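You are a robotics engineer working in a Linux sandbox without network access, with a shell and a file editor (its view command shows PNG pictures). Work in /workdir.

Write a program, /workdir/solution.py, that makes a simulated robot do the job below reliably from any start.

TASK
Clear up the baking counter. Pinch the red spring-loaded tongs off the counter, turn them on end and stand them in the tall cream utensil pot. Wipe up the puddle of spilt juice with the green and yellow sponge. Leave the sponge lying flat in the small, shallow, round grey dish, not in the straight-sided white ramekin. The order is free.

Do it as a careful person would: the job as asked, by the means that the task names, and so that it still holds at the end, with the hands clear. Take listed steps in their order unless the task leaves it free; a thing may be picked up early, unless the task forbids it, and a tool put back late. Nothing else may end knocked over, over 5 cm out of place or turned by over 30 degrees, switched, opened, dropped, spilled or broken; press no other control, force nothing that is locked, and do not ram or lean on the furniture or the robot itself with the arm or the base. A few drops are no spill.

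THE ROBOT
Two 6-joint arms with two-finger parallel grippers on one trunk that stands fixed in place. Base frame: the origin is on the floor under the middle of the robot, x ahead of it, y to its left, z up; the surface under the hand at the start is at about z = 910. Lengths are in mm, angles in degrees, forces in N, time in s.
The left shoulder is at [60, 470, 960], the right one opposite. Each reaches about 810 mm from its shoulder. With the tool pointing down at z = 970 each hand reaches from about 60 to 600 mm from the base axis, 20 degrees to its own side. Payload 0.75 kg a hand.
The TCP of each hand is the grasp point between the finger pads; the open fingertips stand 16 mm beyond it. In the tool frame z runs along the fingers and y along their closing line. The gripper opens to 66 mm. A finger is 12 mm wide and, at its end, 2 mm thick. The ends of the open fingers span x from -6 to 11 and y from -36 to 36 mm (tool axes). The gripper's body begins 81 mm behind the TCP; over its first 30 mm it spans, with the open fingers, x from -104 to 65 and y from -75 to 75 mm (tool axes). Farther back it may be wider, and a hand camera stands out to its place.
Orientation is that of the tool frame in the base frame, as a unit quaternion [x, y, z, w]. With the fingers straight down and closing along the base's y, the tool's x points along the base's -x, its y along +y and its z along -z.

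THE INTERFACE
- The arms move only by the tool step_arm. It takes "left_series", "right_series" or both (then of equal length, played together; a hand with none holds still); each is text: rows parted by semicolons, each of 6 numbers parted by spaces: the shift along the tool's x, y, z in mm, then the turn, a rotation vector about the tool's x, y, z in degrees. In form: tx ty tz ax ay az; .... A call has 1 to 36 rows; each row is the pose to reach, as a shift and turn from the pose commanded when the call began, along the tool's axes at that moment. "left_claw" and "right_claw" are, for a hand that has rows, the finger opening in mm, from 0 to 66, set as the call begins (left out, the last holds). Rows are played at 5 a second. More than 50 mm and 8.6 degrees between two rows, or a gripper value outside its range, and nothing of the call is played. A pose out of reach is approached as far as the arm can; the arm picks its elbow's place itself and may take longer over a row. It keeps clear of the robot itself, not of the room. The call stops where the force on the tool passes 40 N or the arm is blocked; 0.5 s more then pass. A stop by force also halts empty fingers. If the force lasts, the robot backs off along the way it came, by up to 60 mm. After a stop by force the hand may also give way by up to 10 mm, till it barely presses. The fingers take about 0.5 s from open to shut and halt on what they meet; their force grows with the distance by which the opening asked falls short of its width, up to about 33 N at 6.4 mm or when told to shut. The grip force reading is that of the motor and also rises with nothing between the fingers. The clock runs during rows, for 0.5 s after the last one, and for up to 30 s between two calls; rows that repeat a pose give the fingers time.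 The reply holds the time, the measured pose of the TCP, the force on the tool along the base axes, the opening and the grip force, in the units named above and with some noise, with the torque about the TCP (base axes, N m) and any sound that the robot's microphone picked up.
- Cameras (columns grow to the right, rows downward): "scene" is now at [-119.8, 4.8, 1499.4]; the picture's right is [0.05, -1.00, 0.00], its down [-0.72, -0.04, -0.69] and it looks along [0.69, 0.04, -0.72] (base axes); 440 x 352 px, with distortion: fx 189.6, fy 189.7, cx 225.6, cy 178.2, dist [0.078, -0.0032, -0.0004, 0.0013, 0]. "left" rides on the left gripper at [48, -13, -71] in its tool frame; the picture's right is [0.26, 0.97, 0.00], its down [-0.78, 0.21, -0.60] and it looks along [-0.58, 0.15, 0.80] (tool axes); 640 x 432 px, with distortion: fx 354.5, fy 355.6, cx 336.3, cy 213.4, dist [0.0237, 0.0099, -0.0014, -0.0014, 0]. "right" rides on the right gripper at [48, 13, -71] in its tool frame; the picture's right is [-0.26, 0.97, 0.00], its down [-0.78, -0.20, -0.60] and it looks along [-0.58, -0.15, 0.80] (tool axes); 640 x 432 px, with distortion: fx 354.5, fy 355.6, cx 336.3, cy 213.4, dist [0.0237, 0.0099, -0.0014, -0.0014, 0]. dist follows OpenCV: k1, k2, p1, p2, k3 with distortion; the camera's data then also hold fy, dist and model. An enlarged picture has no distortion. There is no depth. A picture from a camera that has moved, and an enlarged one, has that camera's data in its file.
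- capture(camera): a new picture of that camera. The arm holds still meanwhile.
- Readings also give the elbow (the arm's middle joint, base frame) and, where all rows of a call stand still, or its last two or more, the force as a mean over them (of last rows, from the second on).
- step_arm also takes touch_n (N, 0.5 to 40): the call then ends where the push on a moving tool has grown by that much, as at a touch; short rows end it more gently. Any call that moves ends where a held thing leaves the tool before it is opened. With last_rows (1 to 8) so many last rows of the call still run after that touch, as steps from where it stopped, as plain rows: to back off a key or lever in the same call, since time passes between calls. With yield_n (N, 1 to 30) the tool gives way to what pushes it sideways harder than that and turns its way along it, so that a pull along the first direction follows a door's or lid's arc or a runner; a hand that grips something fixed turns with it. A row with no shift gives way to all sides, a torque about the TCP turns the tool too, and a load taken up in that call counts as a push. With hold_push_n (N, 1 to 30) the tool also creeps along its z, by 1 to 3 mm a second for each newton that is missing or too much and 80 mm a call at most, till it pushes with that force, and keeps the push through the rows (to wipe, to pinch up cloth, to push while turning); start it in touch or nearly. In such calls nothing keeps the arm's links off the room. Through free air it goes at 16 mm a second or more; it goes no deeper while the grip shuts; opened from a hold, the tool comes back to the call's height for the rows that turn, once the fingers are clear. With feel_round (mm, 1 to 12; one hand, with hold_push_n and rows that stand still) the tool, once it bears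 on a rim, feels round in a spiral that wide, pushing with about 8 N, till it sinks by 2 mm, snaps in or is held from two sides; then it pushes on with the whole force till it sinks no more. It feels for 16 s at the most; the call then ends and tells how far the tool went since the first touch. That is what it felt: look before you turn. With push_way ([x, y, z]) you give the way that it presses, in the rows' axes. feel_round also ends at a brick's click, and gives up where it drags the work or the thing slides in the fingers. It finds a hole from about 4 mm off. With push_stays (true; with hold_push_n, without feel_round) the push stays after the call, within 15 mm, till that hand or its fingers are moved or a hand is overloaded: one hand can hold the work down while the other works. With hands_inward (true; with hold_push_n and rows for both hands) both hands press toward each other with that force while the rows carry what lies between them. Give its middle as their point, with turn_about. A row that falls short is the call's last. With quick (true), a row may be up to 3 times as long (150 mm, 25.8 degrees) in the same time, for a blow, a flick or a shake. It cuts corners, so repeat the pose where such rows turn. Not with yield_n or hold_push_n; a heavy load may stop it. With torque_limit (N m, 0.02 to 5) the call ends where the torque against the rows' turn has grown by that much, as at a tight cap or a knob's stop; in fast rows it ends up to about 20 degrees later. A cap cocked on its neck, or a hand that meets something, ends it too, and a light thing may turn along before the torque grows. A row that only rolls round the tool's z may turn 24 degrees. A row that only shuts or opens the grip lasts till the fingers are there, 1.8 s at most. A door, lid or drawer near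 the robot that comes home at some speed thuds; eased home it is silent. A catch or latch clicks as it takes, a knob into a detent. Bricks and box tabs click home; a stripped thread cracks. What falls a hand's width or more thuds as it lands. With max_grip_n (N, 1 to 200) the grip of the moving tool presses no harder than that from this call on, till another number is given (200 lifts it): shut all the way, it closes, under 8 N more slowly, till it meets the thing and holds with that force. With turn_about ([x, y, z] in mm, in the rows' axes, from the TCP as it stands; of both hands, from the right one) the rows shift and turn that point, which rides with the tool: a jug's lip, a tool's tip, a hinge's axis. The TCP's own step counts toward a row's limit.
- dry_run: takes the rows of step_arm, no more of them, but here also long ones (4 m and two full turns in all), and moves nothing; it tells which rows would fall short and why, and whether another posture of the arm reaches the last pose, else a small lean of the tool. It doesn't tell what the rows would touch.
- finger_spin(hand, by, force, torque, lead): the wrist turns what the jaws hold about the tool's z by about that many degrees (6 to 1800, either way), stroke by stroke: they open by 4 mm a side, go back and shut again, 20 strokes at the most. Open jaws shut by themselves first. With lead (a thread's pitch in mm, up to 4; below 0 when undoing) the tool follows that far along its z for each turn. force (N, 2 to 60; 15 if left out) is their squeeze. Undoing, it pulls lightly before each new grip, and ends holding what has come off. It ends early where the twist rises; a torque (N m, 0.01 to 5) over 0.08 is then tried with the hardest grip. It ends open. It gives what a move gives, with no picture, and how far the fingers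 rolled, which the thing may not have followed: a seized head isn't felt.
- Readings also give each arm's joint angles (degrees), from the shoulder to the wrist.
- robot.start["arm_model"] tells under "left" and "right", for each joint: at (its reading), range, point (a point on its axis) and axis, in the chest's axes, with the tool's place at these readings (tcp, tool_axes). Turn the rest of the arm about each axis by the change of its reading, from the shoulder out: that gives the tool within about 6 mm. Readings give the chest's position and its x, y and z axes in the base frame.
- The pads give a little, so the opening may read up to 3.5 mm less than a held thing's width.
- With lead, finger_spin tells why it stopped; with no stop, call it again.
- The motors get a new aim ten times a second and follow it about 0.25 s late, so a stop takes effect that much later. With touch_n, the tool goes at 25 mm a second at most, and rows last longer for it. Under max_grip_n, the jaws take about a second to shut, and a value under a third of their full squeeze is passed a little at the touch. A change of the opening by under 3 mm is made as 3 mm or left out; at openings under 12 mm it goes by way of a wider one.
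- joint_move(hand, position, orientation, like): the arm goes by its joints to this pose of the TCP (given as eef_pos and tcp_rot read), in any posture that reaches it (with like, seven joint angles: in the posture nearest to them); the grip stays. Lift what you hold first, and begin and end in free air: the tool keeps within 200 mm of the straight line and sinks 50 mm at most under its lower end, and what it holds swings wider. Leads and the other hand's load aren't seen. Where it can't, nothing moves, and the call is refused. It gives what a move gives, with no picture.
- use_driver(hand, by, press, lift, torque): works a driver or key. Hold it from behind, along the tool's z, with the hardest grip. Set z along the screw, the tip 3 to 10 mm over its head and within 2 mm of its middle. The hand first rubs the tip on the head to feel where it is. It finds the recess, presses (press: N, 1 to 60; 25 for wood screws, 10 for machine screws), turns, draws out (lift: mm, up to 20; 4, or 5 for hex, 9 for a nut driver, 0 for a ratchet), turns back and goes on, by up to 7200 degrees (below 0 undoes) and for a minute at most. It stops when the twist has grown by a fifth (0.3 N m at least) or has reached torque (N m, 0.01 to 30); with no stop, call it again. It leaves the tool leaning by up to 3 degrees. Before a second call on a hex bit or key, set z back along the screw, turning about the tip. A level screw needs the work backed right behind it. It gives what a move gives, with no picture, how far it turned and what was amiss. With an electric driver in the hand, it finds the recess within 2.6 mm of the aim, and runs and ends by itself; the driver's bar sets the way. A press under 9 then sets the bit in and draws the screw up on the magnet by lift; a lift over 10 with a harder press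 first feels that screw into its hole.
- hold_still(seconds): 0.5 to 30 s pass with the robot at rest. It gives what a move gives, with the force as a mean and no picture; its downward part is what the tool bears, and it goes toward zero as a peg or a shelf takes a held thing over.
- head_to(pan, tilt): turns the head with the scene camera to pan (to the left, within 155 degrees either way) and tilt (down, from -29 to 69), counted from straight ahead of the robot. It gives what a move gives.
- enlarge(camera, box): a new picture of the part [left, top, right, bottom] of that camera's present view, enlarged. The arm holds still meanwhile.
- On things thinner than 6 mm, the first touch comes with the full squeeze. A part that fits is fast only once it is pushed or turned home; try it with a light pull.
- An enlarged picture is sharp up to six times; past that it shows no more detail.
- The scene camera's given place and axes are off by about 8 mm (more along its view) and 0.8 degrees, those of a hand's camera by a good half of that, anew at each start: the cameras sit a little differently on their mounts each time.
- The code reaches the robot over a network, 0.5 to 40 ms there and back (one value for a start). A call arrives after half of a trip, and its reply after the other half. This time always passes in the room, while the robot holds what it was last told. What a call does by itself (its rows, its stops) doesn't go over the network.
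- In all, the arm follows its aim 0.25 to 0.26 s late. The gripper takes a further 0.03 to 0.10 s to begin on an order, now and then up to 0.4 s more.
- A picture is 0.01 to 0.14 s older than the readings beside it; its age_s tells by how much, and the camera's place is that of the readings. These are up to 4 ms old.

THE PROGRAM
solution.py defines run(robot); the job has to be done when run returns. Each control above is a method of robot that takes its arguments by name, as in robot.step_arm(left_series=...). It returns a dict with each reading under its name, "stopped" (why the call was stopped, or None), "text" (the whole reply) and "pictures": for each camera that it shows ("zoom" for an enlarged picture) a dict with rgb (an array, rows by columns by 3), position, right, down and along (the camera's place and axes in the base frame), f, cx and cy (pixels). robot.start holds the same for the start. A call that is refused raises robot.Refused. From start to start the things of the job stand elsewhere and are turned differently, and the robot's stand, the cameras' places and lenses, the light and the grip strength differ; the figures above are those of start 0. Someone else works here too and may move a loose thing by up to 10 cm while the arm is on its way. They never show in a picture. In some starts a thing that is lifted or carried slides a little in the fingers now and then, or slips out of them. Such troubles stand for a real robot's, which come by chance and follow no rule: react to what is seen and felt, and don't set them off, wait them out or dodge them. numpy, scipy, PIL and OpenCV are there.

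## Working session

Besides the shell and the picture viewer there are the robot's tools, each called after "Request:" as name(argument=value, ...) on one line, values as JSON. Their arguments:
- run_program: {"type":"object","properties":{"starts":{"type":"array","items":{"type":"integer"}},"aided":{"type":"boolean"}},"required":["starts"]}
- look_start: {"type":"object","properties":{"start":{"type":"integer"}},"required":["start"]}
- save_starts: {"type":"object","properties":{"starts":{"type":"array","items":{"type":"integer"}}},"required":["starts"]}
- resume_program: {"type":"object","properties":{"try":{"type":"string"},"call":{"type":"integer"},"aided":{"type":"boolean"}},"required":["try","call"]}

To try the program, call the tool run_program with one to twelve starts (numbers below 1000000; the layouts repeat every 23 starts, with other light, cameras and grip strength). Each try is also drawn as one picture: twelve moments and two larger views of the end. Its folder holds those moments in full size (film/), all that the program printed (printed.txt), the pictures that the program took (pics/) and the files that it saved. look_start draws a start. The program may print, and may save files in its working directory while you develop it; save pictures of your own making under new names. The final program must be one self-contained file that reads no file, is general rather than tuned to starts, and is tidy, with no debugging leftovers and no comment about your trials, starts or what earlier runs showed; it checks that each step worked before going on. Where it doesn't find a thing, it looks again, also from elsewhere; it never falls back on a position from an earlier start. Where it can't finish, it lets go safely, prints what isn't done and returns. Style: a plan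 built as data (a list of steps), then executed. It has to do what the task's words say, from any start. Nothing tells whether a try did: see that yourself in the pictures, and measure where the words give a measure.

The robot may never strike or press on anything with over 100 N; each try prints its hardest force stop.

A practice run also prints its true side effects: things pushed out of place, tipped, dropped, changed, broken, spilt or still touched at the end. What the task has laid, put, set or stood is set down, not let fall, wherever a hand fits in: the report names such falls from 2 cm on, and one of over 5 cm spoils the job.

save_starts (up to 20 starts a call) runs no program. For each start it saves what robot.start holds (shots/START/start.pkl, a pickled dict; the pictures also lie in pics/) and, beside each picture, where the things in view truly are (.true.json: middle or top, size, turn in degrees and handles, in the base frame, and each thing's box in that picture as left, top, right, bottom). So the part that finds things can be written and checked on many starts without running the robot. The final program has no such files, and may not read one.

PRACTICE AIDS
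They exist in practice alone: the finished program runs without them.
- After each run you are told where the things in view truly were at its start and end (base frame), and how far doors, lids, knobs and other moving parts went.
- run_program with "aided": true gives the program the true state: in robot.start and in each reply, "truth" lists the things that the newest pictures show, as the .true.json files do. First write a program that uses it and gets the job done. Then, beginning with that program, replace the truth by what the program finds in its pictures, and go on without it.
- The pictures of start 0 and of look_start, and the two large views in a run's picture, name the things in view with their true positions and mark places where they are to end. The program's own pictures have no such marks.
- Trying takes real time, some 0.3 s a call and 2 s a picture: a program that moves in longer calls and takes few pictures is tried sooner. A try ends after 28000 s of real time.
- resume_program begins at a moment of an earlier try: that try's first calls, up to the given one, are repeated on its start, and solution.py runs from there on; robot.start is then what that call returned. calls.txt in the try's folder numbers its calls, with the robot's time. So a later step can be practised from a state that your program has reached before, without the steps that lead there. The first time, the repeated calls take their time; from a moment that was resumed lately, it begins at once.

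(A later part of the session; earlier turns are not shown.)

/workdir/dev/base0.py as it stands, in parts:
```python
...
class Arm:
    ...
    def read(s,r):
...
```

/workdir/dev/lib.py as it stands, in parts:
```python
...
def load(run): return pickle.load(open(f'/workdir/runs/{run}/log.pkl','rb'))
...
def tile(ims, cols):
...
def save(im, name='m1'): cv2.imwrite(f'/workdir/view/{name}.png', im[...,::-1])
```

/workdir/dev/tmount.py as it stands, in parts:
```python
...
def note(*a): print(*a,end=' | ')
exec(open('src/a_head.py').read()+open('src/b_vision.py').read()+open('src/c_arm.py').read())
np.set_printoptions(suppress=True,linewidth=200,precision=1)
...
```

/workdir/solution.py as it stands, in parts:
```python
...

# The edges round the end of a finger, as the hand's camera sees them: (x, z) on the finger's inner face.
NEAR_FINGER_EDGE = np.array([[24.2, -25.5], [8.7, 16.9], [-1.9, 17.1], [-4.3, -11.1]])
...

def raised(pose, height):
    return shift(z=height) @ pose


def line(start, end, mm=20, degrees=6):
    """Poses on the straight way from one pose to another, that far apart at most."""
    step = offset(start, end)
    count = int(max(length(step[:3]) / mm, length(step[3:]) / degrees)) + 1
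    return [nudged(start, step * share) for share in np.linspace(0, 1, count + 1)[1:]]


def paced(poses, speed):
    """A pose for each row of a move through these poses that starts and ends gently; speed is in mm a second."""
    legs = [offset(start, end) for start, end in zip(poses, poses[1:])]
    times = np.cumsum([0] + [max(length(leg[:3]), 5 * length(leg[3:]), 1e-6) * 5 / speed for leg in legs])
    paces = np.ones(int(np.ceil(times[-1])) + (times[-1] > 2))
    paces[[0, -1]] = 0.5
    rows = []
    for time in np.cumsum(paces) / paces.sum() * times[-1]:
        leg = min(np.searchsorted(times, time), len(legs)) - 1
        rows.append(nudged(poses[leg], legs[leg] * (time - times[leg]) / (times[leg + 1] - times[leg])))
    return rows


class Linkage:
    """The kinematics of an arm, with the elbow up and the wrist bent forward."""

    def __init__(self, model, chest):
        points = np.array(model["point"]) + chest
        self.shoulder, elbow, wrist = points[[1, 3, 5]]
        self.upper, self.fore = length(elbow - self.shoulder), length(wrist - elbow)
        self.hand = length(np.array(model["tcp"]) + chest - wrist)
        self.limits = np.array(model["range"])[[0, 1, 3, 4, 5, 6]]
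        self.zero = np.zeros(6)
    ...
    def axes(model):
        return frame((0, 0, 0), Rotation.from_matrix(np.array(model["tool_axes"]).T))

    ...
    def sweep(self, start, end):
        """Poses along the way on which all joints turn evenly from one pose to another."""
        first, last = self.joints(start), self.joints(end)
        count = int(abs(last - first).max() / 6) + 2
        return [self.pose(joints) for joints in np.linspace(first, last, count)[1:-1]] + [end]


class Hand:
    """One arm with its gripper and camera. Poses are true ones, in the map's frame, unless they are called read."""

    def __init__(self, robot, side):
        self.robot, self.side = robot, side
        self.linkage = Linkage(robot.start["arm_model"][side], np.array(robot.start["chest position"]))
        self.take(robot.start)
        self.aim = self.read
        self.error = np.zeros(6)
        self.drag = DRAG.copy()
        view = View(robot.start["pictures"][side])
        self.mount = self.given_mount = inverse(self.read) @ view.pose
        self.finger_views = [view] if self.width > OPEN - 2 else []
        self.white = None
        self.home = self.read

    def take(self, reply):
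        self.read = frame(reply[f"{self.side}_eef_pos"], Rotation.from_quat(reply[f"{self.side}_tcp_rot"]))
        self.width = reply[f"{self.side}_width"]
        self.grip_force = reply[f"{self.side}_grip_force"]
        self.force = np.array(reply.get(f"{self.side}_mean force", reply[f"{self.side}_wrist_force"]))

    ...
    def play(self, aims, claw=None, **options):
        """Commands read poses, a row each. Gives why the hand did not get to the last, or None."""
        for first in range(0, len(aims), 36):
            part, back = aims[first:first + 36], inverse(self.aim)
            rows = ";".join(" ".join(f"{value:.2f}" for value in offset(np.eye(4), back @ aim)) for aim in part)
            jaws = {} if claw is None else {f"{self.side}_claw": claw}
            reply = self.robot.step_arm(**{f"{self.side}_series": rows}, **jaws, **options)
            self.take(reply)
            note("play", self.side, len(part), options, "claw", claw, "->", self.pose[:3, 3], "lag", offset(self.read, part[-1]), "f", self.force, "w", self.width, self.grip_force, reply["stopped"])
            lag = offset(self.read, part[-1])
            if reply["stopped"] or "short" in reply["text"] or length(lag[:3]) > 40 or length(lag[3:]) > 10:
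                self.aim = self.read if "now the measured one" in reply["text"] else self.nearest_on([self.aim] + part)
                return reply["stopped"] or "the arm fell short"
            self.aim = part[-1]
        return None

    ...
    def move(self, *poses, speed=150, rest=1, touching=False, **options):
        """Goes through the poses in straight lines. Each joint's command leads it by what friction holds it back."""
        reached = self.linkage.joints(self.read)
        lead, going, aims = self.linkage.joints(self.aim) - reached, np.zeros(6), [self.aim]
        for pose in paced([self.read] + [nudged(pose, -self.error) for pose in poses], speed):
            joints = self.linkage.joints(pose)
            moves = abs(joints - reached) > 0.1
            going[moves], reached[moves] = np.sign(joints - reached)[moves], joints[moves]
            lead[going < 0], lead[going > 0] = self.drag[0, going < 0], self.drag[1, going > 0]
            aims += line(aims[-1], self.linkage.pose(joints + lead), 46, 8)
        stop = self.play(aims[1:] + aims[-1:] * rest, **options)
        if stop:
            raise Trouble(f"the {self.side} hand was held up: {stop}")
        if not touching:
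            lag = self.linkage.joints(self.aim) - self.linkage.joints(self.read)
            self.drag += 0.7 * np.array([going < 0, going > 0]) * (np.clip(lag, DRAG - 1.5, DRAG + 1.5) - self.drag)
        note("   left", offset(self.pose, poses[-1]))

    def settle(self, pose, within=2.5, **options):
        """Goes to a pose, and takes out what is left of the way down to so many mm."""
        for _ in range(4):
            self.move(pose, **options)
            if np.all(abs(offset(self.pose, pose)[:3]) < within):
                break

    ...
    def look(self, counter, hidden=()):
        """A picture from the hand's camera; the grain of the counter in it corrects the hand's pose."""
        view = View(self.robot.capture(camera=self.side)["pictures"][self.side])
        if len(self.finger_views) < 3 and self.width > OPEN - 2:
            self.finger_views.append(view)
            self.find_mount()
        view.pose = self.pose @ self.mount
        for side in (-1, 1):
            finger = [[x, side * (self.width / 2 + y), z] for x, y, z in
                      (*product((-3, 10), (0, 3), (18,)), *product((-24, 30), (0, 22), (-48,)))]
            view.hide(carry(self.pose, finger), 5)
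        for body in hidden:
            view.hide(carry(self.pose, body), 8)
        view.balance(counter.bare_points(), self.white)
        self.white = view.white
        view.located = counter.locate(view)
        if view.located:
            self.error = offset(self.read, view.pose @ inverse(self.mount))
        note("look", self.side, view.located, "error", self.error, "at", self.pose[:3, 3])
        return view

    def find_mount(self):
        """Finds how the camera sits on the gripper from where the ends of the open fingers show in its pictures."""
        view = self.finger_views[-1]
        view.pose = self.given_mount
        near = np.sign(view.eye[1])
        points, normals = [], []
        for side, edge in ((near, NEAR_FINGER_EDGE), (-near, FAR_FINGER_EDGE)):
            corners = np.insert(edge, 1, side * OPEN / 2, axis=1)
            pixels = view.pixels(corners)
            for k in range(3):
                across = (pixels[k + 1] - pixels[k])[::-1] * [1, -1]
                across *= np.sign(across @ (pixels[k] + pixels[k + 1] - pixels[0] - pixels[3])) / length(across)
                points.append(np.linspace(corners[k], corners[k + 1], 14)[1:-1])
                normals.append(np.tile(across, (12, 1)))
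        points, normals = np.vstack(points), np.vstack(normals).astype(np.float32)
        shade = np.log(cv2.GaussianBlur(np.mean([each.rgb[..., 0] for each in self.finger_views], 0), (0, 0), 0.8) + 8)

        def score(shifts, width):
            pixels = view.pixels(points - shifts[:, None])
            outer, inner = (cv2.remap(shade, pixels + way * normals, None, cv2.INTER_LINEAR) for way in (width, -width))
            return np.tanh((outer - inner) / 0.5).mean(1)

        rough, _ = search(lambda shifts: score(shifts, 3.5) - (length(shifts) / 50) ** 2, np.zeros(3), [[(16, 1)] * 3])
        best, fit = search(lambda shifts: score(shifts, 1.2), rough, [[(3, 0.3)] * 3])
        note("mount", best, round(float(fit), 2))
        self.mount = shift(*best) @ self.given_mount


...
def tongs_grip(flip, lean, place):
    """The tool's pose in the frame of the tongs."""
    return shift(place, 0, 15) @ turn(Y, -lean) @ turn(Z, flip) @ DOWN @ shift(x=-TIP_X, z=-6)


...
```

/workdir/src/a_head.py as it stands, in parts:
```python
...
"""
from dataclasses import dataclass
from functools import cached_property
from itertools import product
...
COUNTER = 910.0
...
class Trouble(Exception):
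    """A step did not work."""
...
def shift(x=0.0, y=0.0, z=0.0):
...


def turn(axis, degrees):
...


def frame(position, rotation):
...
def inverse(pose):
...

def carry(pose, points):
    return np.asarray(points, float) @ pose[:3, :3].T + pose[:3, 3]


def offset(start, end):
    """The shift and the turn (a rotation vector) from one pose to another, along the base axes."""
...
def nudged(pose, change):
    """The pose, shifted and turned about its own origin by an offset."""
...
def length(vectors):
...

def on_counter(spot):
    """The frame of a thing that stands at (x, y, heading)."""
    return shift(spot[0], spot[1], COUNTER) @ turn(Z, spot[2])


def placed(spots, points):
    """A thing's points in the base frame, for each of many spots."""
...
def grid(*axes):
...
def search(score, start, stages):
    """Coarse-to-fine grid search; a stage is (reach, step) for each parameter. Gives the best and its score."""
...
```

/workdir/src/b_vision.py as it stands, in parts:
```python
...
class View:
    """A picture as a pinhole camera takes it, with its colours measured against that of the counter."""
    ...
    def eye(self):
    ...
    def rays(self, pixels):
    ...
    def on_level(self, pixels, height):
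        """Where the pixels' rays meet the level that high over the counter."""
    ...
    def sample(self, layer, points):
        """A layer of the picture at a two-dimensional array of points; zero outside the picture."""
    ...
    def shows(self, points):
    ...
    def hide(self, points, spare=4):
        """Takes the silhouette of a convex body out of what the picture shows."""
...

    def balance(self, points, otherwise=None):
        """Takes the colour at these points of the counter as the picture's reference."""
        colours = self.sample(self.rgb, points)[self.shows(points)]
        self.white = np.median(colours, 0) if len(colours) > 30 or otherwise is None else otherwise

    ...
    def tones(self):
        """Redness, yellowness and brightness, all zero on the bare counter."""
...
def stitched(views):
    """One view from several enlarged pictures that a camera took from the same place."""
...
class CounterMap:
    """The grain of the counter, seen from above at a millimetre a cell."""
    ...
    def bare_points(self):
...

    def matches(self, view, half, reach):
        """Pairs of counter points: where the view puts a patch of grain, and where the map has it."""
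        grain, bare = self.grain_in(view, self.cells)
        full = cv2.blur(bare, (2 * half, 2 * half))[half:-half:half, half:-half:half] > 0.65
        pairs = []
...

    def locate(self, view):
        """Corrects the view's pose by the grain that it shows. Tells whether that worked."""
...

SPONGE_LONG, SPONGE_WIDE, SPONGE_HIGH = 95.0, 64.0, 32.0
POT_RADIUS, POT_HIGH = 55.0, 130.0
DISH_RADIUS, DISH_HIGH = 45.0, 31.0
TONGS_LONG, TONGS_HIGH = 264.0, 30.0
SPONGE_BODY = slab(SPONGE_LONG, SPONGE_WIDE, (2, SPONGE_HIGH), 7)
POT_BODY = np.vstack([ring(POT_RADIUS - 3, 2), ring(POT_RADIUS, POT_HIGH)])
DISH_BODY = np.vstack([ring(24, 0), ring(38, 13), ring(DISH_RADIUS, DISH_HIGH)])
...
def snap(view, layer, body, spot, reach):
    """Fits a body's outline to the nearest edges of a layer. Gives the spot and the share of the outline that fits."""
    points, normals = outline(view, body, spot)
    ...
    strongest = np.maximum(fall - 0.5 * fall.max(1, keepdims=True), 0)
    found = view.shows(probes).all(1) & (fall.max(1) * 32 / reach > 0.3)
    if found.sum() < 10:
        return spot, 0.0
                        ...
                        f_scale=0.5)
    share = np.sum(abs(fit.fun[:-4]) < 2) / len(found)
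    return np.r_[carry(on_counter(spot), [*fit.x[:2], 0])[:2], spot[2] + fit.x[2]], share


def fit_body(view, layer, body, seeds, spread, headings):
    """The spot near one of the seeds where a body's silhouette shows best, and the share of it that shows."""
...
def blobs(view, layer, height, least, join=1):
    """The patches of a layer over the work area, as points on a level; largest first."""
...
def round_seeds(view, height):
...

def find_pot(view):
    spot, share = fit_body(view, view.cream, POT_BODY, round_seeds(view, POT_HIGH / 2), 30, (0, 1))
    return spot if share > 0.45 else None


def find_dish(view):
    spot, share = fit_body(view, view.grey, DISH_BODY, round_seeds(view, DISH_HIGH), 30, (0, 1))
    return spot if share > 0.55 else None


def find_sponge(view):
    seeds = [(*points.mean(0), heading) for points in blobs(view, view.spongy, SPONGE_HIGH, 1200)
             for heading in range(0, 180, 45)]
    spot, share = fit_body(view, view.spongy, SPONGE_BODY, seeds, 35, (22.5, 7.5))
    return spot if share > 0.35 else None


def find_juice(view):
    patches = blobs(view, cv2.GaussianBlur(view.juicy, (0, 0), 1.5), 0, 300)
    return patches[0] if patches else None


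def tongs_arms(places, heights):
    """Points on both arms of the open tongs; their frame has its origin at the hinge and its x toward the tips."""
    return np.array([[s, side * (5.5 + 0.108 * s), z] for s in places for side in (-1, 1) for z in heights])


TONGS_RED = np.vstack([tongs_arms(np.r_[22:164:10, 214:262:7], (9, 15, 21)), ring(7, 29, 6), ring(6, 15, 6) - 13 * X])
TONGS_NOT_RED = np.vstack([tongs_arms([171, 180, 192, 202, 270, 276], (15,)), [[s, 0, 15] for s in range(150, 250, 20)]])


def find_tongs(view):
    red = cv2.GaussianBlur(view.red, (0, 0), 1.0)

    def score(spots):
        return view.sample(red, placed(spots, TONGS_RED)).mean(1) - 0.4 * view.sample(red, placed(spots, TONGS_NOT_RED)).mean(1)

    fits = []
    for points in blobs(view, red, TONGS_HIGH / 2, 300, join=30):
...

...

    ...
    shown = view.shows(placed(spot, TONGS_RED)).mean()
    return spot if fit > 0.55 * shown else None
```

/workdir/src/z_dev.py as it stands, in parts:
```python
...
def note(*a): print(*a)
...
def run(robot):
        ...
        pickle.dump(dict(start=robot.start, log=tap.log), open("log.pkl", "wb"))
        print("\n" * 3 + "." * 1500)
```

View /workdir/view/m1.png

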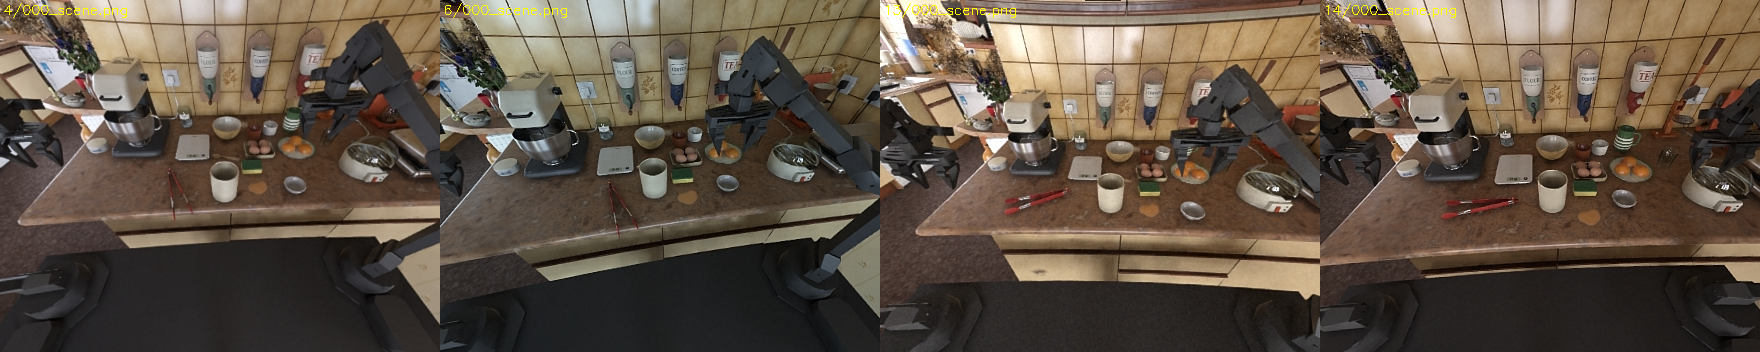

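```bash
cd /workdir/dev && python3 - <<'E'
from lib import *
import json
st=pickle.load(open('/workdir/shots/13/start.pkl','rb'))
v=View(st['pictures']['scene']); print(v.eye, st['head pan, tilt'])
save(cv2.resize(v.rgb[:140,60:380],None,fx=4,fy=4,interpolation=cv2.INTER_CUBIC))
for r in (0,5,10,15,20,25,30,120,125,130):
    d=v.rays([220,r]); print(r,[ (x,round(float(v.eye[2]+d[2]/d[0]*(x-v.eye[0])))) for x in (550,600,900)], v.on_level(np.array([220,r]),0)[0].round())
names=set()
for s in range(40):
    for f in glob.glob(f'/workdir/shots/{s}/pics/*.true.json'):
        for t in json.load(open(f))['things']:
            c=t.get('centre') or t.get('top') or [0,0,0]
            if c[2]>1150 and t['name'] not in names: names.add(t['name']); print(s,t['name'],c,t.get('size'))
E
```

```text
[-112.5    1.9 1512.8] [1.1, 38.0]
0 [(550, 1589), (600, 1595), (900, 1630)] 840856.0
5 [(550, 1580), (600, 1585), (900, 1615)] 830568.0
10 [(550, 1570), (600, 1574), (900, 1600)] 820280.0
15 [(550, 1560), (600, 1564), (900, 1585)] 809993.0
20 [(550, 1550), (600, 1553), (900, 1569)] 799705.0
25 [(550, 1539), (600, 1541), (900, 1553)] 789417.0
30 [(550, 1528), (600, 1530), (900, 1537)] 779130.0
120 [(550, 1269), (600, 1251), (900, 1141)] 1527.0
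125 [(550, 1250), (600, 1230), (900, 1111)] 1407.0
130 [(550, 1230), (600, 1209), (900, 1081)] 1300.0
1 stand mixer head [741.0, 450.0, 1196.0] None[ WARN:0@0.299] global loadsave.cpp:1063 imwrite_ Unsupported depth image for selected encoder is fallbacked to CV_8U.
```

View /workdir/view/m1.png

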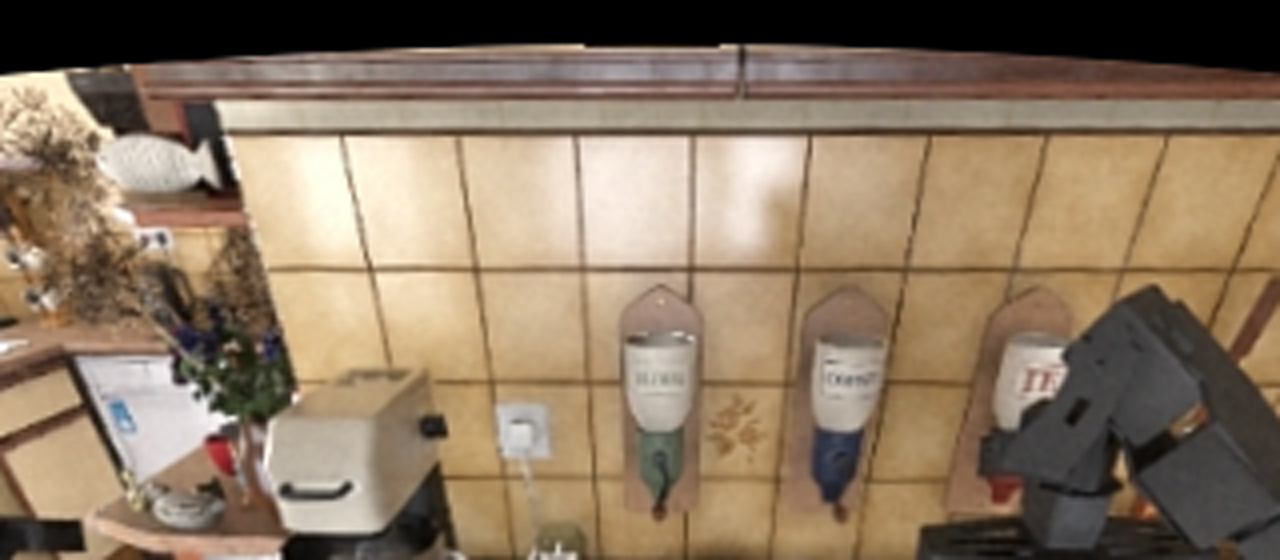

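```bash
cd /workdir && python3 - <<'E'
# ---------------- head
p='src/a_head.py'; s=open(p).read()
s=s.replace("from dataclasses import dataclass\n","from collections import Counter\nfrom copy import copy\nfrom dataclasses import dataclass\n")
s=s.replace('''def carry(pose, points):''','''def raised(pose, height):
    return shift(z=height) @ pose


def carry(pose, points):''')
s=s.replace('''def on_counter(spot):''','''def line(start, end, mm=20, degrees=6):
    """Poses on the straight way from one pose to another, that far apart at most."""
    step = offset(start, end)
    count = int(max(length(step[:3]) / mm, length(step[3:]) / degrees)) + 1
    return [nudged(start, step * share) for share in np.linspace(0, 1, count + 1)[1:]]


def heading_of(pose):
    return np.degrees(np.arctan2(pose[1, 0], pose[0, 0]))


def on_counter(spot):''')
open(p,'w').write(s)

# ---------------- vision
p='src/b_vision.py'; s=open(p).read()
s=s.replace('''    def balance(self''','''    def hide_balls(self, balls):
        depths = (balls[:, :3] - self.eye) @ self.pose[:3, 2]
        for pixel, depth, radius in zip(self.pixels(balls[:, :3]), depths, balls[:, 3]):
            if depth > 2 * radius:
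                cv2.circle(self.seen, pixel.astype(int).tolist(), int(self.lens[0, 0] * radius / depth) + 2, 0, -1)

    def without(self, mask):
        view = copy(self)
        view.seen = self.seen * (cv2.dilate(mask.astype(np.uint8), np.ones((7, 7), np.uint8)) == 0)
        return view

    def balance(self''')
s=s.replace('''    def matches(self''','''    def clutter(self, view):
        """Posts for whatever else the view shows at the back of the counter, the taller the farther inside it."""
        covered = ((self.bare == 0) & view.shows(self.cells) & (self.cells[..., 0] > 350)).astype(np.uint8)
        for operation, size in ((cv2.MORPH_OPEN, 15), (cv2.MORPH_CLOSE, 31)):
            covered = cv2.morphologyEx(covered, operation, np.ones((size, size), np.uint8))
        depths = ndimage.distance_transform_edt(covered)[::-20, ::20]
        cells = self.cells[::-20, ::20][depths > 6]
        return np.c_[cells[:, :2], np.full(len(cells), 12), 20 + 2 * depths[depths > 6]]

    def matches(self''')
s=s.replace('''    found = view.shows(probes).all(1) & (fall.max(1) * 32 / reach > 0.3)
''','''    shown = view.shows(probes).all(1)
    found = shown & (fall.max(1) * 32 / reach > 0.3)
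''')
s=s.replace("share = np.sum(abs(fit.fun[:-4]) < 2) / len(found)","share = np.sum(abs(fit.fun[:-4]) < 2) / max(shown.sum(), len(shown) / 2)")
s=s.replace('''Gives the spot and the share of the outline that fits."""''','''Gives the spot and the share of what shows that fits."""''')
s=s.replace("SPONGE_LONG, SPONGE_WIDE, SPONGE_HIGH = 95.0, 64.0, 32.0\nPOT_RADIUS, POT_HIGH = 55.0, 130.0","SPONGE_LONG, SPONGE_WIDE, SPONGE_HIGH = 95.0, 64.0, 32.0\nPOT_RADIUS, POT_HIGH, POT_FLOOR = 55.0, 130.0, 5.0")
s=s.replace("POT_BODY = ","ON_SIDE = shift(z=SPONGE_WIDE / 2) @ turn(X, 90) @ shift(z=-SPONGE_HIGH / 2)\nPOT_BODY = ")
a=s.index("def find_pot"); b=s.index("def tongs_arms")
s=s[:a]+'''def find_pot(view):
    spot, share = fit_body(view, view.cream, POT_BODY, round_seeds(view, POT_HIGH / 2), 30, (0, 1))
    return on_counter([*spot[:2], 0]) if share > 0.5 else None


def find_dish(view):
    view = view.without(view.spongy > 0.5)
    spot, share = fit_body(view, view.grey, DISH_BODY, round_seeds(view, DISH_HIGH), 30, (0, 1))
    return on_counter([*spot[:2], 0]) if share > 0.55 else None


def find_sponge(view, lift=0.0):
    """The frame of the sponge, lying flat or on its side, that high over the counter."""
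    seeds = [(*points.mean(0), heading) for points in blobs(view, view.spongy, lift + SPONGE_HIGH, 1200)[:2]
             for heading in range(0, 180, 45)]
    best, found = 0.45, None
    for posture in (shift(z=lift), raised(ON_SIDE, lift)):
        spot, share = fit_body(view, view.spongy, carry(posture, SPONGE_BODY), seeds, 35, (22.5, 7.5))
        note("   sponge fit", spot, round(share, 2))
        if share > best:
            best, found = share + 0.15, on_counter(spot) @ posture
    return found


def held_sponge(view, place):
    """Corrects the frame of the level sponge in the fingers."""
    spot, lift = np.r_[place[:2, 3], heading_of(place)], place[2, 3] - COUNTER
    seen, share = fit_body(view, view.spongy, SPONGE_BODY + lift * Z, [spot], 20, (10, 5))
    note("   held sponge", seen - spot, round(share, 2))
    return shift(*(seen - spot)[:2]) @ place if share > 0.35 else place


def find_juice(view):
    """Points all over the puddle."""
    return next(iter(blobs(view, cv2.GaussianBlur(view.juicy, (0, 0), 1.5), 0, 1800)), None)


'''+s[b:]
s=s.replace("    return spot if fit > 0.55 * shown else None","    return on_counter(spot) if fit > 0.55 * shown else None")
s=s.rstrip("\n")+'''


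# The shut tongs from the side, as (along, across, 0).
SHUT_RED = np.array([[s, z, 0] for s in np.r_[22:164:10, 218:258:6] for z in (-7, 0, 7)])
SHUT_NOT_RED = np.array([[s, z, 0] for s in range(25, 265, 20) for z in (-18, 18)] +
                        [[s, z, 0] for s in (8, 170, 176, 190, 202, 268, 272) for z in (-3, 3)])


def held_tongs(view, place, pinch):
    """Corrects the frame of the shut tongs for a slide and a swing about the point where they are pinched."""
    plane = place @ shift(pinch, 0, TONGS_HIGH / 2) @ turn(X, 90) @ shift(z=-COUNTER)
    red = cv2.GaussianBlur(view.red, (0, 0), 1.0)

    def score(spots):
        inside, outside = (view.sample(red, carry(plane, placed(spots, points - pinch * X))).mean(1)
                           for points in (SHUT_RED, SHUT_NOT_RED))
        return inside - outside - length(spots) / 2000

    spot, fit = search(score, (0, 0, 0), [[(75, 5), (20, 4), (60, 3)], [(5, 1), (4, 1), (3, 0.5)]])
    note("   held tongs", spot, round(float(fit), 2))
    return plane @ on_counter(spot) @ turn(X, -90) @ shift(-pinch, 0, -TONGS_HIGH / 2) if fit > 0.35 else None


def tongs_stand_in(view, pot):
    """Whether a red handle rises out of the pot."""
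    heights = np.arange(POT_HIGH + 10, POT_HIGH + 100, 10)

    def score(trials):
        across = trials[:, None, :2] + trials[:, None, 2:] * (heights[:, None] - POT_HIGH)
        return view.sample(view.red, carry(pot, np.dstack([across, np.broadcast_to(heights, across.shape[:2])]))).mean(1)

    best, fit = search(score, np.zeros(4), [[(40, 20), (44, 4), (0.5, 0.25), (0.5, 0.05)]])
    note("   tongs in pot", best, fit)
    return fit > 0.7


@dataclass(frozen=True, eq=False)
class Thing:
    """A thing of the job: how to find it, its outline, and upright posts (x, y, radius, height) that cover it."""
    name: str
    find: Callable
    body: np.ndarray
    posts: np.ndarray


POT = Thing("pot", find_pot, POT_BODY, np.array([[0, 0, POT_RADIUS, POT_HIGH]]))
DISH = Thing("dish", find_dish, DISH_BODY, np.array([[0, 0, DISH_RADIUS, DISH_HIGH]]))
SPONGE = Thing("sponge", find_sponge, SPONGE_BODY,
               np.array([[x, y, 19, SPONGE_HIGH] for x in (-31, 0, 31) for y in (-15, 15)]))
TONGS = Thing("tongs", find_tongs, tongs_arms((-20, TONGS_LONG), (0, TONGS_HIGH)),
              np.array([[x, y, 16, TONGS_HIGH] for x, y, _ in tongs_arms(range(-5, 260, 26), (0,)) * [1, 0.6, 1]]))
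'''
open(p,'w').write(s)
E
cat > src/c_arm.py <<'E'


# ---------------------------------------------------------------- arms

OPEN = 66.0
TIP_X, TIP_Z = 3.0, 16.5
DOWN = turn(Y, 180)

# By how many degrees each joint trails its command, going down and going up.
DRAG = np.array([[-0.2, -1.8, -0.4, -0.2, -0.3, -0.2], [0.2, 0.1, 0.4, 0.2, 0.1, 0.2]])

# Balls (x, y, z, radius) that cover the open gripper, in tool axes.
FINGER_BALLS = np.array([[x, side * y, z, radius] for side in (-1, 1) for x, y, z, radius in
                         ((3, 35, 11, 6), (3, 38, -6, 11), (-8, 43, -28, 13), (14, 43, -28, 13),
                          (-14, 46, -54, 15), (20, 46, -54, 15))], float)
BODY_BALLS = np.array([[0, y, -87, 24] for y in (-56, -28, 0, 28, 56)] +
                      [[52, y, -79, 15] for y in (-13, 13)] +
                      [[x, y, z, 22] for x, z in ((-92, -118), (-62, -122)) for y in (-8, 8)] +
                      [[-8, 0, -120, 35], [0, 0, -160, 42], [0, 0, -200, 36]], float)

# The edges round the end of a finger, as the hand's camera sees them: (x, z) on the finger's inner face.
NEAR_FINGER_EDGE = np.array([[24.2, -25.5], [8.7, 16.9], [-1.9, 17.1], [-4.3, -11.1]])
FAR_FINGER_EDGE = np.array([[16.2, -15.2], [8.5, 16.9], [-1.7, 16.9], [-7.2, -9.4]])


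def gaps(poses, balls, posts):
    """The least gap between the balls at each pose and upright posts (x, y, radius, height over the counter)."""
    poses, posts = np.reshape(poses, (-1, 4, 4)), np.reshape(posts, (-1, 4))
    posts = posts[length(posts[:, None, :2] - poses[:, :2, 3]).min(1) - posts[:, 2] < 230]
    centres = (balls[:, :3] @ poses[:, :3, :3].swapaxes(1, 2) + poses[:, None, :3, 3])[:, :, None]
    beside = np.hypot(centres[..., 0] - posts[:, 0], centres[..., 1] - posts[:, 1]) - posts[:, 2]
    above = centres[..., 2] - COUNTER - posts[:, 3]
    distance = np.hypot(np.maximum(beside, 0), np.maximum(above, 0)) + np.minimum(np.maximum(beside, above), 0)
    return (distance - balls[:, 3:]).min((1, 2), initial=999)


def paced(poses, speed):
    """A pose for each row of a move through these poses that starts and ends gently; speed is in mm a second."""
    legs = [offset(start, end) for start, end in zip(poses, poses[1:])]
    times = np.cumsum([0] + [max(length(leg[:3]), 5 * length(leg[3:]), 1e-6) * 5 / speed for leg in legs])
    paces = np.ones(int(np.ceil(times[-1])) + (times[-1] > 2))
    paces[[0, -1]] = 0.5
    rows = []
    for time in np.cumsum(paces) / paces.sum() * times[-1]:
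        leg = min(np.searchsorted(times, time), len(legs)) - 1
        rows.append(nudged(poses[leg], legs[leg] * (time - times[leg]) / (times[leg + 1] - times[leg])))
    return rows


class Linkage:
    """The kinematics of an arm, with the elbow up and the wrist bent forward."""

    def __init__(self, model, chest):
        tool = frame(np.add(model["tcp"], chest), Rotation.from_matrix(np.transpose(model["tool_axes"])))
        self.shoulder, elbow, wrist = np.add(model["point"], chest)[[1, 3, 5]]
        self.upper, self.fore, self.hand = length([elbow - self.shoulder, wrist - elbow, tool[:3, 3] - wrist])
        self.zero = np.zeros(6)
        self.zero[1:3] = self.joints(tool)[1:3] - np.array(model["at"])[[1, 3]]
        self.limits = np.array(model["range"], float)[[0, 1, 3, 4, 5, 6]]
        self.limits[[2, 4], 0] = 15, 10

    def joints(self, pose):
        reach = pose[:3, 3] - self.hand * pose[:3, 2] - self.shoulder
        bend = np.arccos(np.clip((reach @ reach - self.upper ** 2 - self.fore ** 2) / (2 * self.upper * self.fore), -1, 1))
        lean = (np.arctan2(length(reach[:2]), reach[2])
                - np.arctan2(self.fore * np.sin(bend), self.upper + self.fore * np.cos(bend)))
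        swing, lean, bend = np.degrees([np.arctan2(reach[1], reach[0]), lean, bend])
        wrist = (turn(Z, swing) @ turn(Y, lean + bend))[:3, :3].T @ pose[:3, :3]
        angles = (np.arctan2(wrist[1, 2], wrist[0, 2]), np.arccos(np.clip(wrist[2, 2], -1, 1)),
                  np.arctan2(wrist[2, 1], -wrist[2, 0]))
        return np.array([swing, lean, bend, *np.degrees(angles)]) - self.zero

    def pose(self, joints):
        swing, lean, bend, roll, pitch, spin = joints + self.zero
        return (shift(*self.shoulder) @ turn(Z, swing) @ turn(Y, lean) @ shift(z=self.upper) @ turn(Y, bend)
                @ shift(z=self.fore) @ turn(Z, roll) @ turn(Y, pitch) @ shift(z=self.hand) @ turn(Z, spin))


class Hand:
    """One arm with its gripper and camera. Poses are true ones, in the map's frame, unless they are called read."""

    def __init__(self, robot, side):
        self.robot, self.side = robot, side
        self.linkage = Linkage(robot.start["arm_model"][side], robot.start["chest position"])
        self.rest = shift(280, self.linkage.shoulder[1] * 0.85, COUNTER + 230) @ DOWN
        self.take(robot.start)
        self.aim = self.read
        self.error, self.drag = np.zeros(6), DRAG.copy()
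        view = View(robot.start["pictures"][side])
        self.mount = self.given_mount = inverse(self.read) @ view.pose
        self.finger_views = [view] if self.is_open else []
        self.white = None
        self.load = self.grip = self.took_at = None

    def take(self, reply):
        self.read = frame(reply[f"{self.side}_eef_pos"], Rotation.from_quat(reply[f"{self.side}_tcp_rot"]))
        self.width, self.grip_force = reply[f"{self.side}_width"], reply[f"{self.side}_grip_force"]
        self.elbow = np.array(reply[f"{self.side}_elbow"])

    @property
    def pose(self):
        return nudged(self.read, self.error)

    @property
    def is_open(self):
        return self.width > OPEN - 2

    @property
    def load_place(self):
        return self.pose @ inverse(self.grip)

    def front_balls(self):
        """Balls that cover the fingers as they stand and what they hold, in tool axes."""
        balls = FINGER_BALLS - np.sign(FINGER_BALLS[:, 1:2]) * [0, (OPEN - self.width) / 2, 0, 0]
        if self.load:
            x, y, radius, height = self.load.posts.T
            balls = np.vstack([balls, np.c_[carry(inverse(self.grip), np.c_[x, y, height / 2]), radius]])
        return balls

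    def arm_balls(self):
        """Balls that cover the gripper and the forearm, in the base frame."""
        balls = np.vstack([self.front_balls()[:len(FINGER_BALLS)], BODY_BALLS])
        centres = carry(self.pose, balls[:, :3])
        return np.c_[np.vstack([centres, np.linspace(centres[-1], self.elbow, 8)]), np.r_[balls[:, 3], [45] * 8]]

    def joints(self, pose):
        return self.linkage.joints(nudged(pose, -self.error))

    def leeway(self, poses):
        """By how many degrees each pose keeps off the joints' ends, the stretched arm and the straight wrist."""
        joints = np.array([self.joints(pose) for pose in poses])
        return np.minimum(joints - self.linkage.limits[:, 0], self.linkage.limits[:, 1] - joints).min(1)

    def sweep(self, start, end):
        """Poses along the way on which all joints turn evenly from one pose to another."""
        first, last = self.joints(start), self.joints(end)
        count = int(np.max(abs(last - first) / [4, 4, 6, 8, 8, 10])) + 3
        return [nudged(self.linkage.pose(joints), self.error) for joints in np.linspace(first, last, count)[1:]]

    def play(self, aims, claw=None):
        """Commands read poses, a row each. Gives why the hand did not get to the last, or None."""
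        for first in range(0, len(aims), 36):
            part, back = aims[first:first + 36], inverse(self.aim)
            rows = ";".join(" ".join(f"{value:.2f}" for value in offset(np.eye(4), back @ aim)) for aim in part)
            jaws = {} if claw is None else {f"{self.side}_claw": claw}
            reply = self.robot.step_arm(**{f"{self.side}_series": rows}, **jaws)
            self.take(reply)
            note("play", self.robot.n, self.side, len(part), "->", self.pose[:3, 3], "lag", offset(self.read, part[-1])[:3], "f", reply[f"{self.side}_wrist_force"], "w", self.width, self.grip_force, reply["stopped"] or "")
            if "now the measured one" in reply["text"]:
                self.aim = self.read
            elif reply["stopped"] or "short by" in reply["text"]:
                way = [aim for start, end in zip([self.aim] + part, part) for aim in line(start, end, 4, 1)]
                self.aim = min(way, key=lambda aim: length(offset(aim, self.read) * [1, 1, 1, 3, 3, 3]))
            else:
                self.aim = part[-1]
                continue
            return reply["stopped"] or "it cannot reach that far"
        return None

    def move(self, *poses, speed=150, touching=False):
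        """Goes through the poses in straight lines. Each joint's command leads it by what friction holds it back."""
        reached = self.linkage.joints(self.read)
        lead, going, aims = self.linkage.joints(self.aim) - reached, np.zeros(6), [self.aim]
        for pose in paced([self.pose, *poses], speed):
            joints = self.joints(pose)
            moves = abs(joints - reached) > 0.1
            going[moves], reached[moves] = np.sign(joints - reached)[moves], joints[moves]
            lead[going < 0], lead[going > 0] = self.drag[0, going < 0], self.drag[1, going > 0]
            aims += line(aims[-1], self.linkage.pose(joints + lead), 46, 8)
        stop = self.play(aims[1:] + aims[-1:])
        note("   left", offset(self.pose, poses[-1]))
        self.check_load()
        if stop:
            raise Trouble(f"the {self.side} hand was held up: {stop}")
        if not touching:
            lag = self.linkage.joints(self.aim) - self.linkage.joints(self.read)
            self.drag += 0.7 * np.array([going < 0, going > 0]) * (np.clip(lag, DRAG - 1.5, DRAG + 1.5) - self.drag)

    def settle(self, pose, within=2.5, speed=80):
        """Goes to a pose, and takes out what is left of the way down to so many mm."""
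        for _ in range(3):
            self.move(pose, speed=speed)
            if np.all(abs(offset(self.pose, pose)[:3]) < within):
                break

    def jaws(self, opening, rows=3):
        self.play([self.aim] * rows, claw=opening)

    def grasp(self, thing, grip, opening):
        """Shuts the fingers on a thing; grip is the tool's pose in that thing's frame."""
        self.jaws(opening, rows=5)
        self.load, self.grip, self.took_at = thing, grip, self.pose
        self.check_load()

    def check_load(self):
        if self.load and self.grip_force < 2.5:
            name, self.load = self.load.name, None
            raise Trouble(f"the fingers do not have the {name}")

    def release(self, *openings):
        self.load = None
        for opening in (*openings, OPEN):
            self.jaws(opening)

    def look(self, counter):
        """A picture from the hand's camera; the grain of the counter in it corrects the hand's pose."""
        view = View(self.robot.capture(camera=self.side)["pictures"][self.side])
        if len(self.finger_views) < 3 and self.is_open:
            self.finger_views.append(view)
            self.find_mount()
        view.pose = self.pose @ self.mount
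        for side in (-1, 1):
            finger = [[x, side * (self.width / 2 + y), z] for x, y, z in
                      (*product((-3, 10), (0, 3), (18,)), *product((-24, 30), (0, 22), (-48,)))]
            view.hide(carry(self.pose, finger), 5)
        view.balance(counter.bare_points(), self.white)
        self.white = view.white
        if counter.locate(view):
            self.error = offset(self.read, view.pose @ inverse(self.mount))
            note("look", self.side, "error", self.error, "at", self.pose[:3, 3])
        return view

    def find_mount(self):
        """Finds how the camera sits on the gripper from where the ends of the open fingers show in its pictures."""
        view = self.finger_views[-1]
        view.pose = self.given_mount
        near = np.sign(view.eye[1])
        points, normals = [], []
        for side, edge in ((near, NEAR_FINGER_EDGE), (-near, FAR_FINGER_EDGE)):
            corners = np.insert(edge, 1, side * OPEN / 2, axis=1)
            pixels = view.pixels(corners)
            for k in range(3):
                across = (pixels[k + 1] - pixels[k])[::-1] * [1, -1]
                across *= np.sign(across @ (pixels[k] + pixels[k + 1] - pixels[0] - pixels[3])) / length(across)
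                points.append(np.linspace(corners[k], corners[k + 1], 14)[1:-1])
                normals.append(np.tile(across, (12, 1)))
        points, normals = np.vstack(points), np.vstack(normals).astype(np.float32)
        shade = np.log(cv2.GaussianBlur(np.mean([each.rgb[..., 0] for each in self.finger_views], 0), (0, 0), 0.8) + 8)

        def score(shifts, width):
            pixels = view.pixels(points - shifts[:, None])
            outer, inner = (cv2.remap(shade, pixels + way * normals, None, cv2.INTER_LINEAR) for way in (width, -width))
            return np.tanh((outer - inner) / 0.5).mean(1)

        rough, _ = search(lambda shifts: score(shifts, 3.5) - (length(shifts) / 50) ** 2, np.zeros(3), [[(16, 1)] * 3])
        best, _ = search(lambda shifts: score(shifts, 1.2), rough, [[(3, 0.3)] * 3])
        note("mount", best, round(float(_), 2))
        self.mount = shift(*best) @ self.given_mount
E
cat > src/d_job.py <<'E'


# ---------------------------------------------------------------- the robot at the counter

COUNTER_POST = (0, 0, 9999, 0)
UNREACHABLE = 1000
BOWS = ((0, 0, 0), (0, 0, 50), (0, 0, 110), (-70, 0, 40), (0, 70, 40), (0, -70, 40))


def crowding(gap):
    """The cost of poses that leave these gaps."""
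    costs = np.maximum(25 - gap, 0) ** 2 / 10
    return costs.max() + costs.mean()


def strain(leeway):
    """The cost of poses that leave the joints this leeway."""
    costs = np.maximum(25 - leeway, 0) ** 2 / 10 + UNREACHABLE * (leeway < 0)
    return costs.max() + costs.mean()


def cheapest(options, cost, what):
    options = list(options)
    costs = [cost(option) for option in options]
    note("   cheapest", what, round(min(costs), 1))
    if min(costs) >= UNREACHABLE:
        raise Trouble(f"there is no way to {what}")
    return options[int(np.argmin(costs))]


class Job:
    """What the robot knows of the counter, and how it looks and gets about there."""

    def __init__(self, robot):
        self.robot = robot
        self.hands = self.right, self.left = Hand(robot, "right"), Hand(robot, "left")
        self.head = self.counter = self.juice = None
        self.clutter = np.zeros((0, 4))
        self.places = {}
        self.wiped = self.laid = self.turned = self.stood = self.checked = False

    def holder(self, thing):
        return next((hand for hand in self.hands if hand.load is thing), None)

    def zoom(self, point, span):
        """An enlarged picture from the head, about so many mm wide at that point, with the arms left out."""
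        size = np.array(self.head.seen.shape[::-1])
        depth = (point - self.head.eye) @ self.head.pose[:3, 2]
        half = size * np.clip(self.head.lens[0, 0] * span / depth / size[0], 1 / 6, 1) / 2
        middle = np.clip(self.head.pixels(point), half, size - half)
        box = [int(value) for value in (*(middle - half), *(middle + half))]
        view = View(self.robot.enlarge(camera="scene", box=box)["pictures"]["zoom"])
        view.white = self.head.white
        for hand in self.hands:
            view.hide_balls(hand.arm_balls())
        return view

    def panorama(self):
        view = stitched([self.zoom(np.array([410, y, COUNTER]), 500) for y in (430, 145, -145, -430)])
        view.white = self.head.white
        return view

    def views(self, near):
        """Ever more searching looks: near a point, with the empty hands out of the way, and then by their cameras."""
        if near is not None:
            yield self.zoom(near, 460)
        empty = [hand for hand in self.hands if not hand.load]
        for hand in empty:
            self.park(hand)
        yield self.panorama()
        for hand in empty:
            for share in (0.9, 0.4):
                self.travel(hand, shift(320, hand.rest[1, 3] * share, COUNTER + 220) @ turn(Y, 10) @ DOWN)
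                yield hand.look(self.counter)
            self.park(hand)

    def seek(self, name, finder, near=None, first=None):
        found = None if first is None else finder(first)
        for view in () if found is not None else self.views(near):
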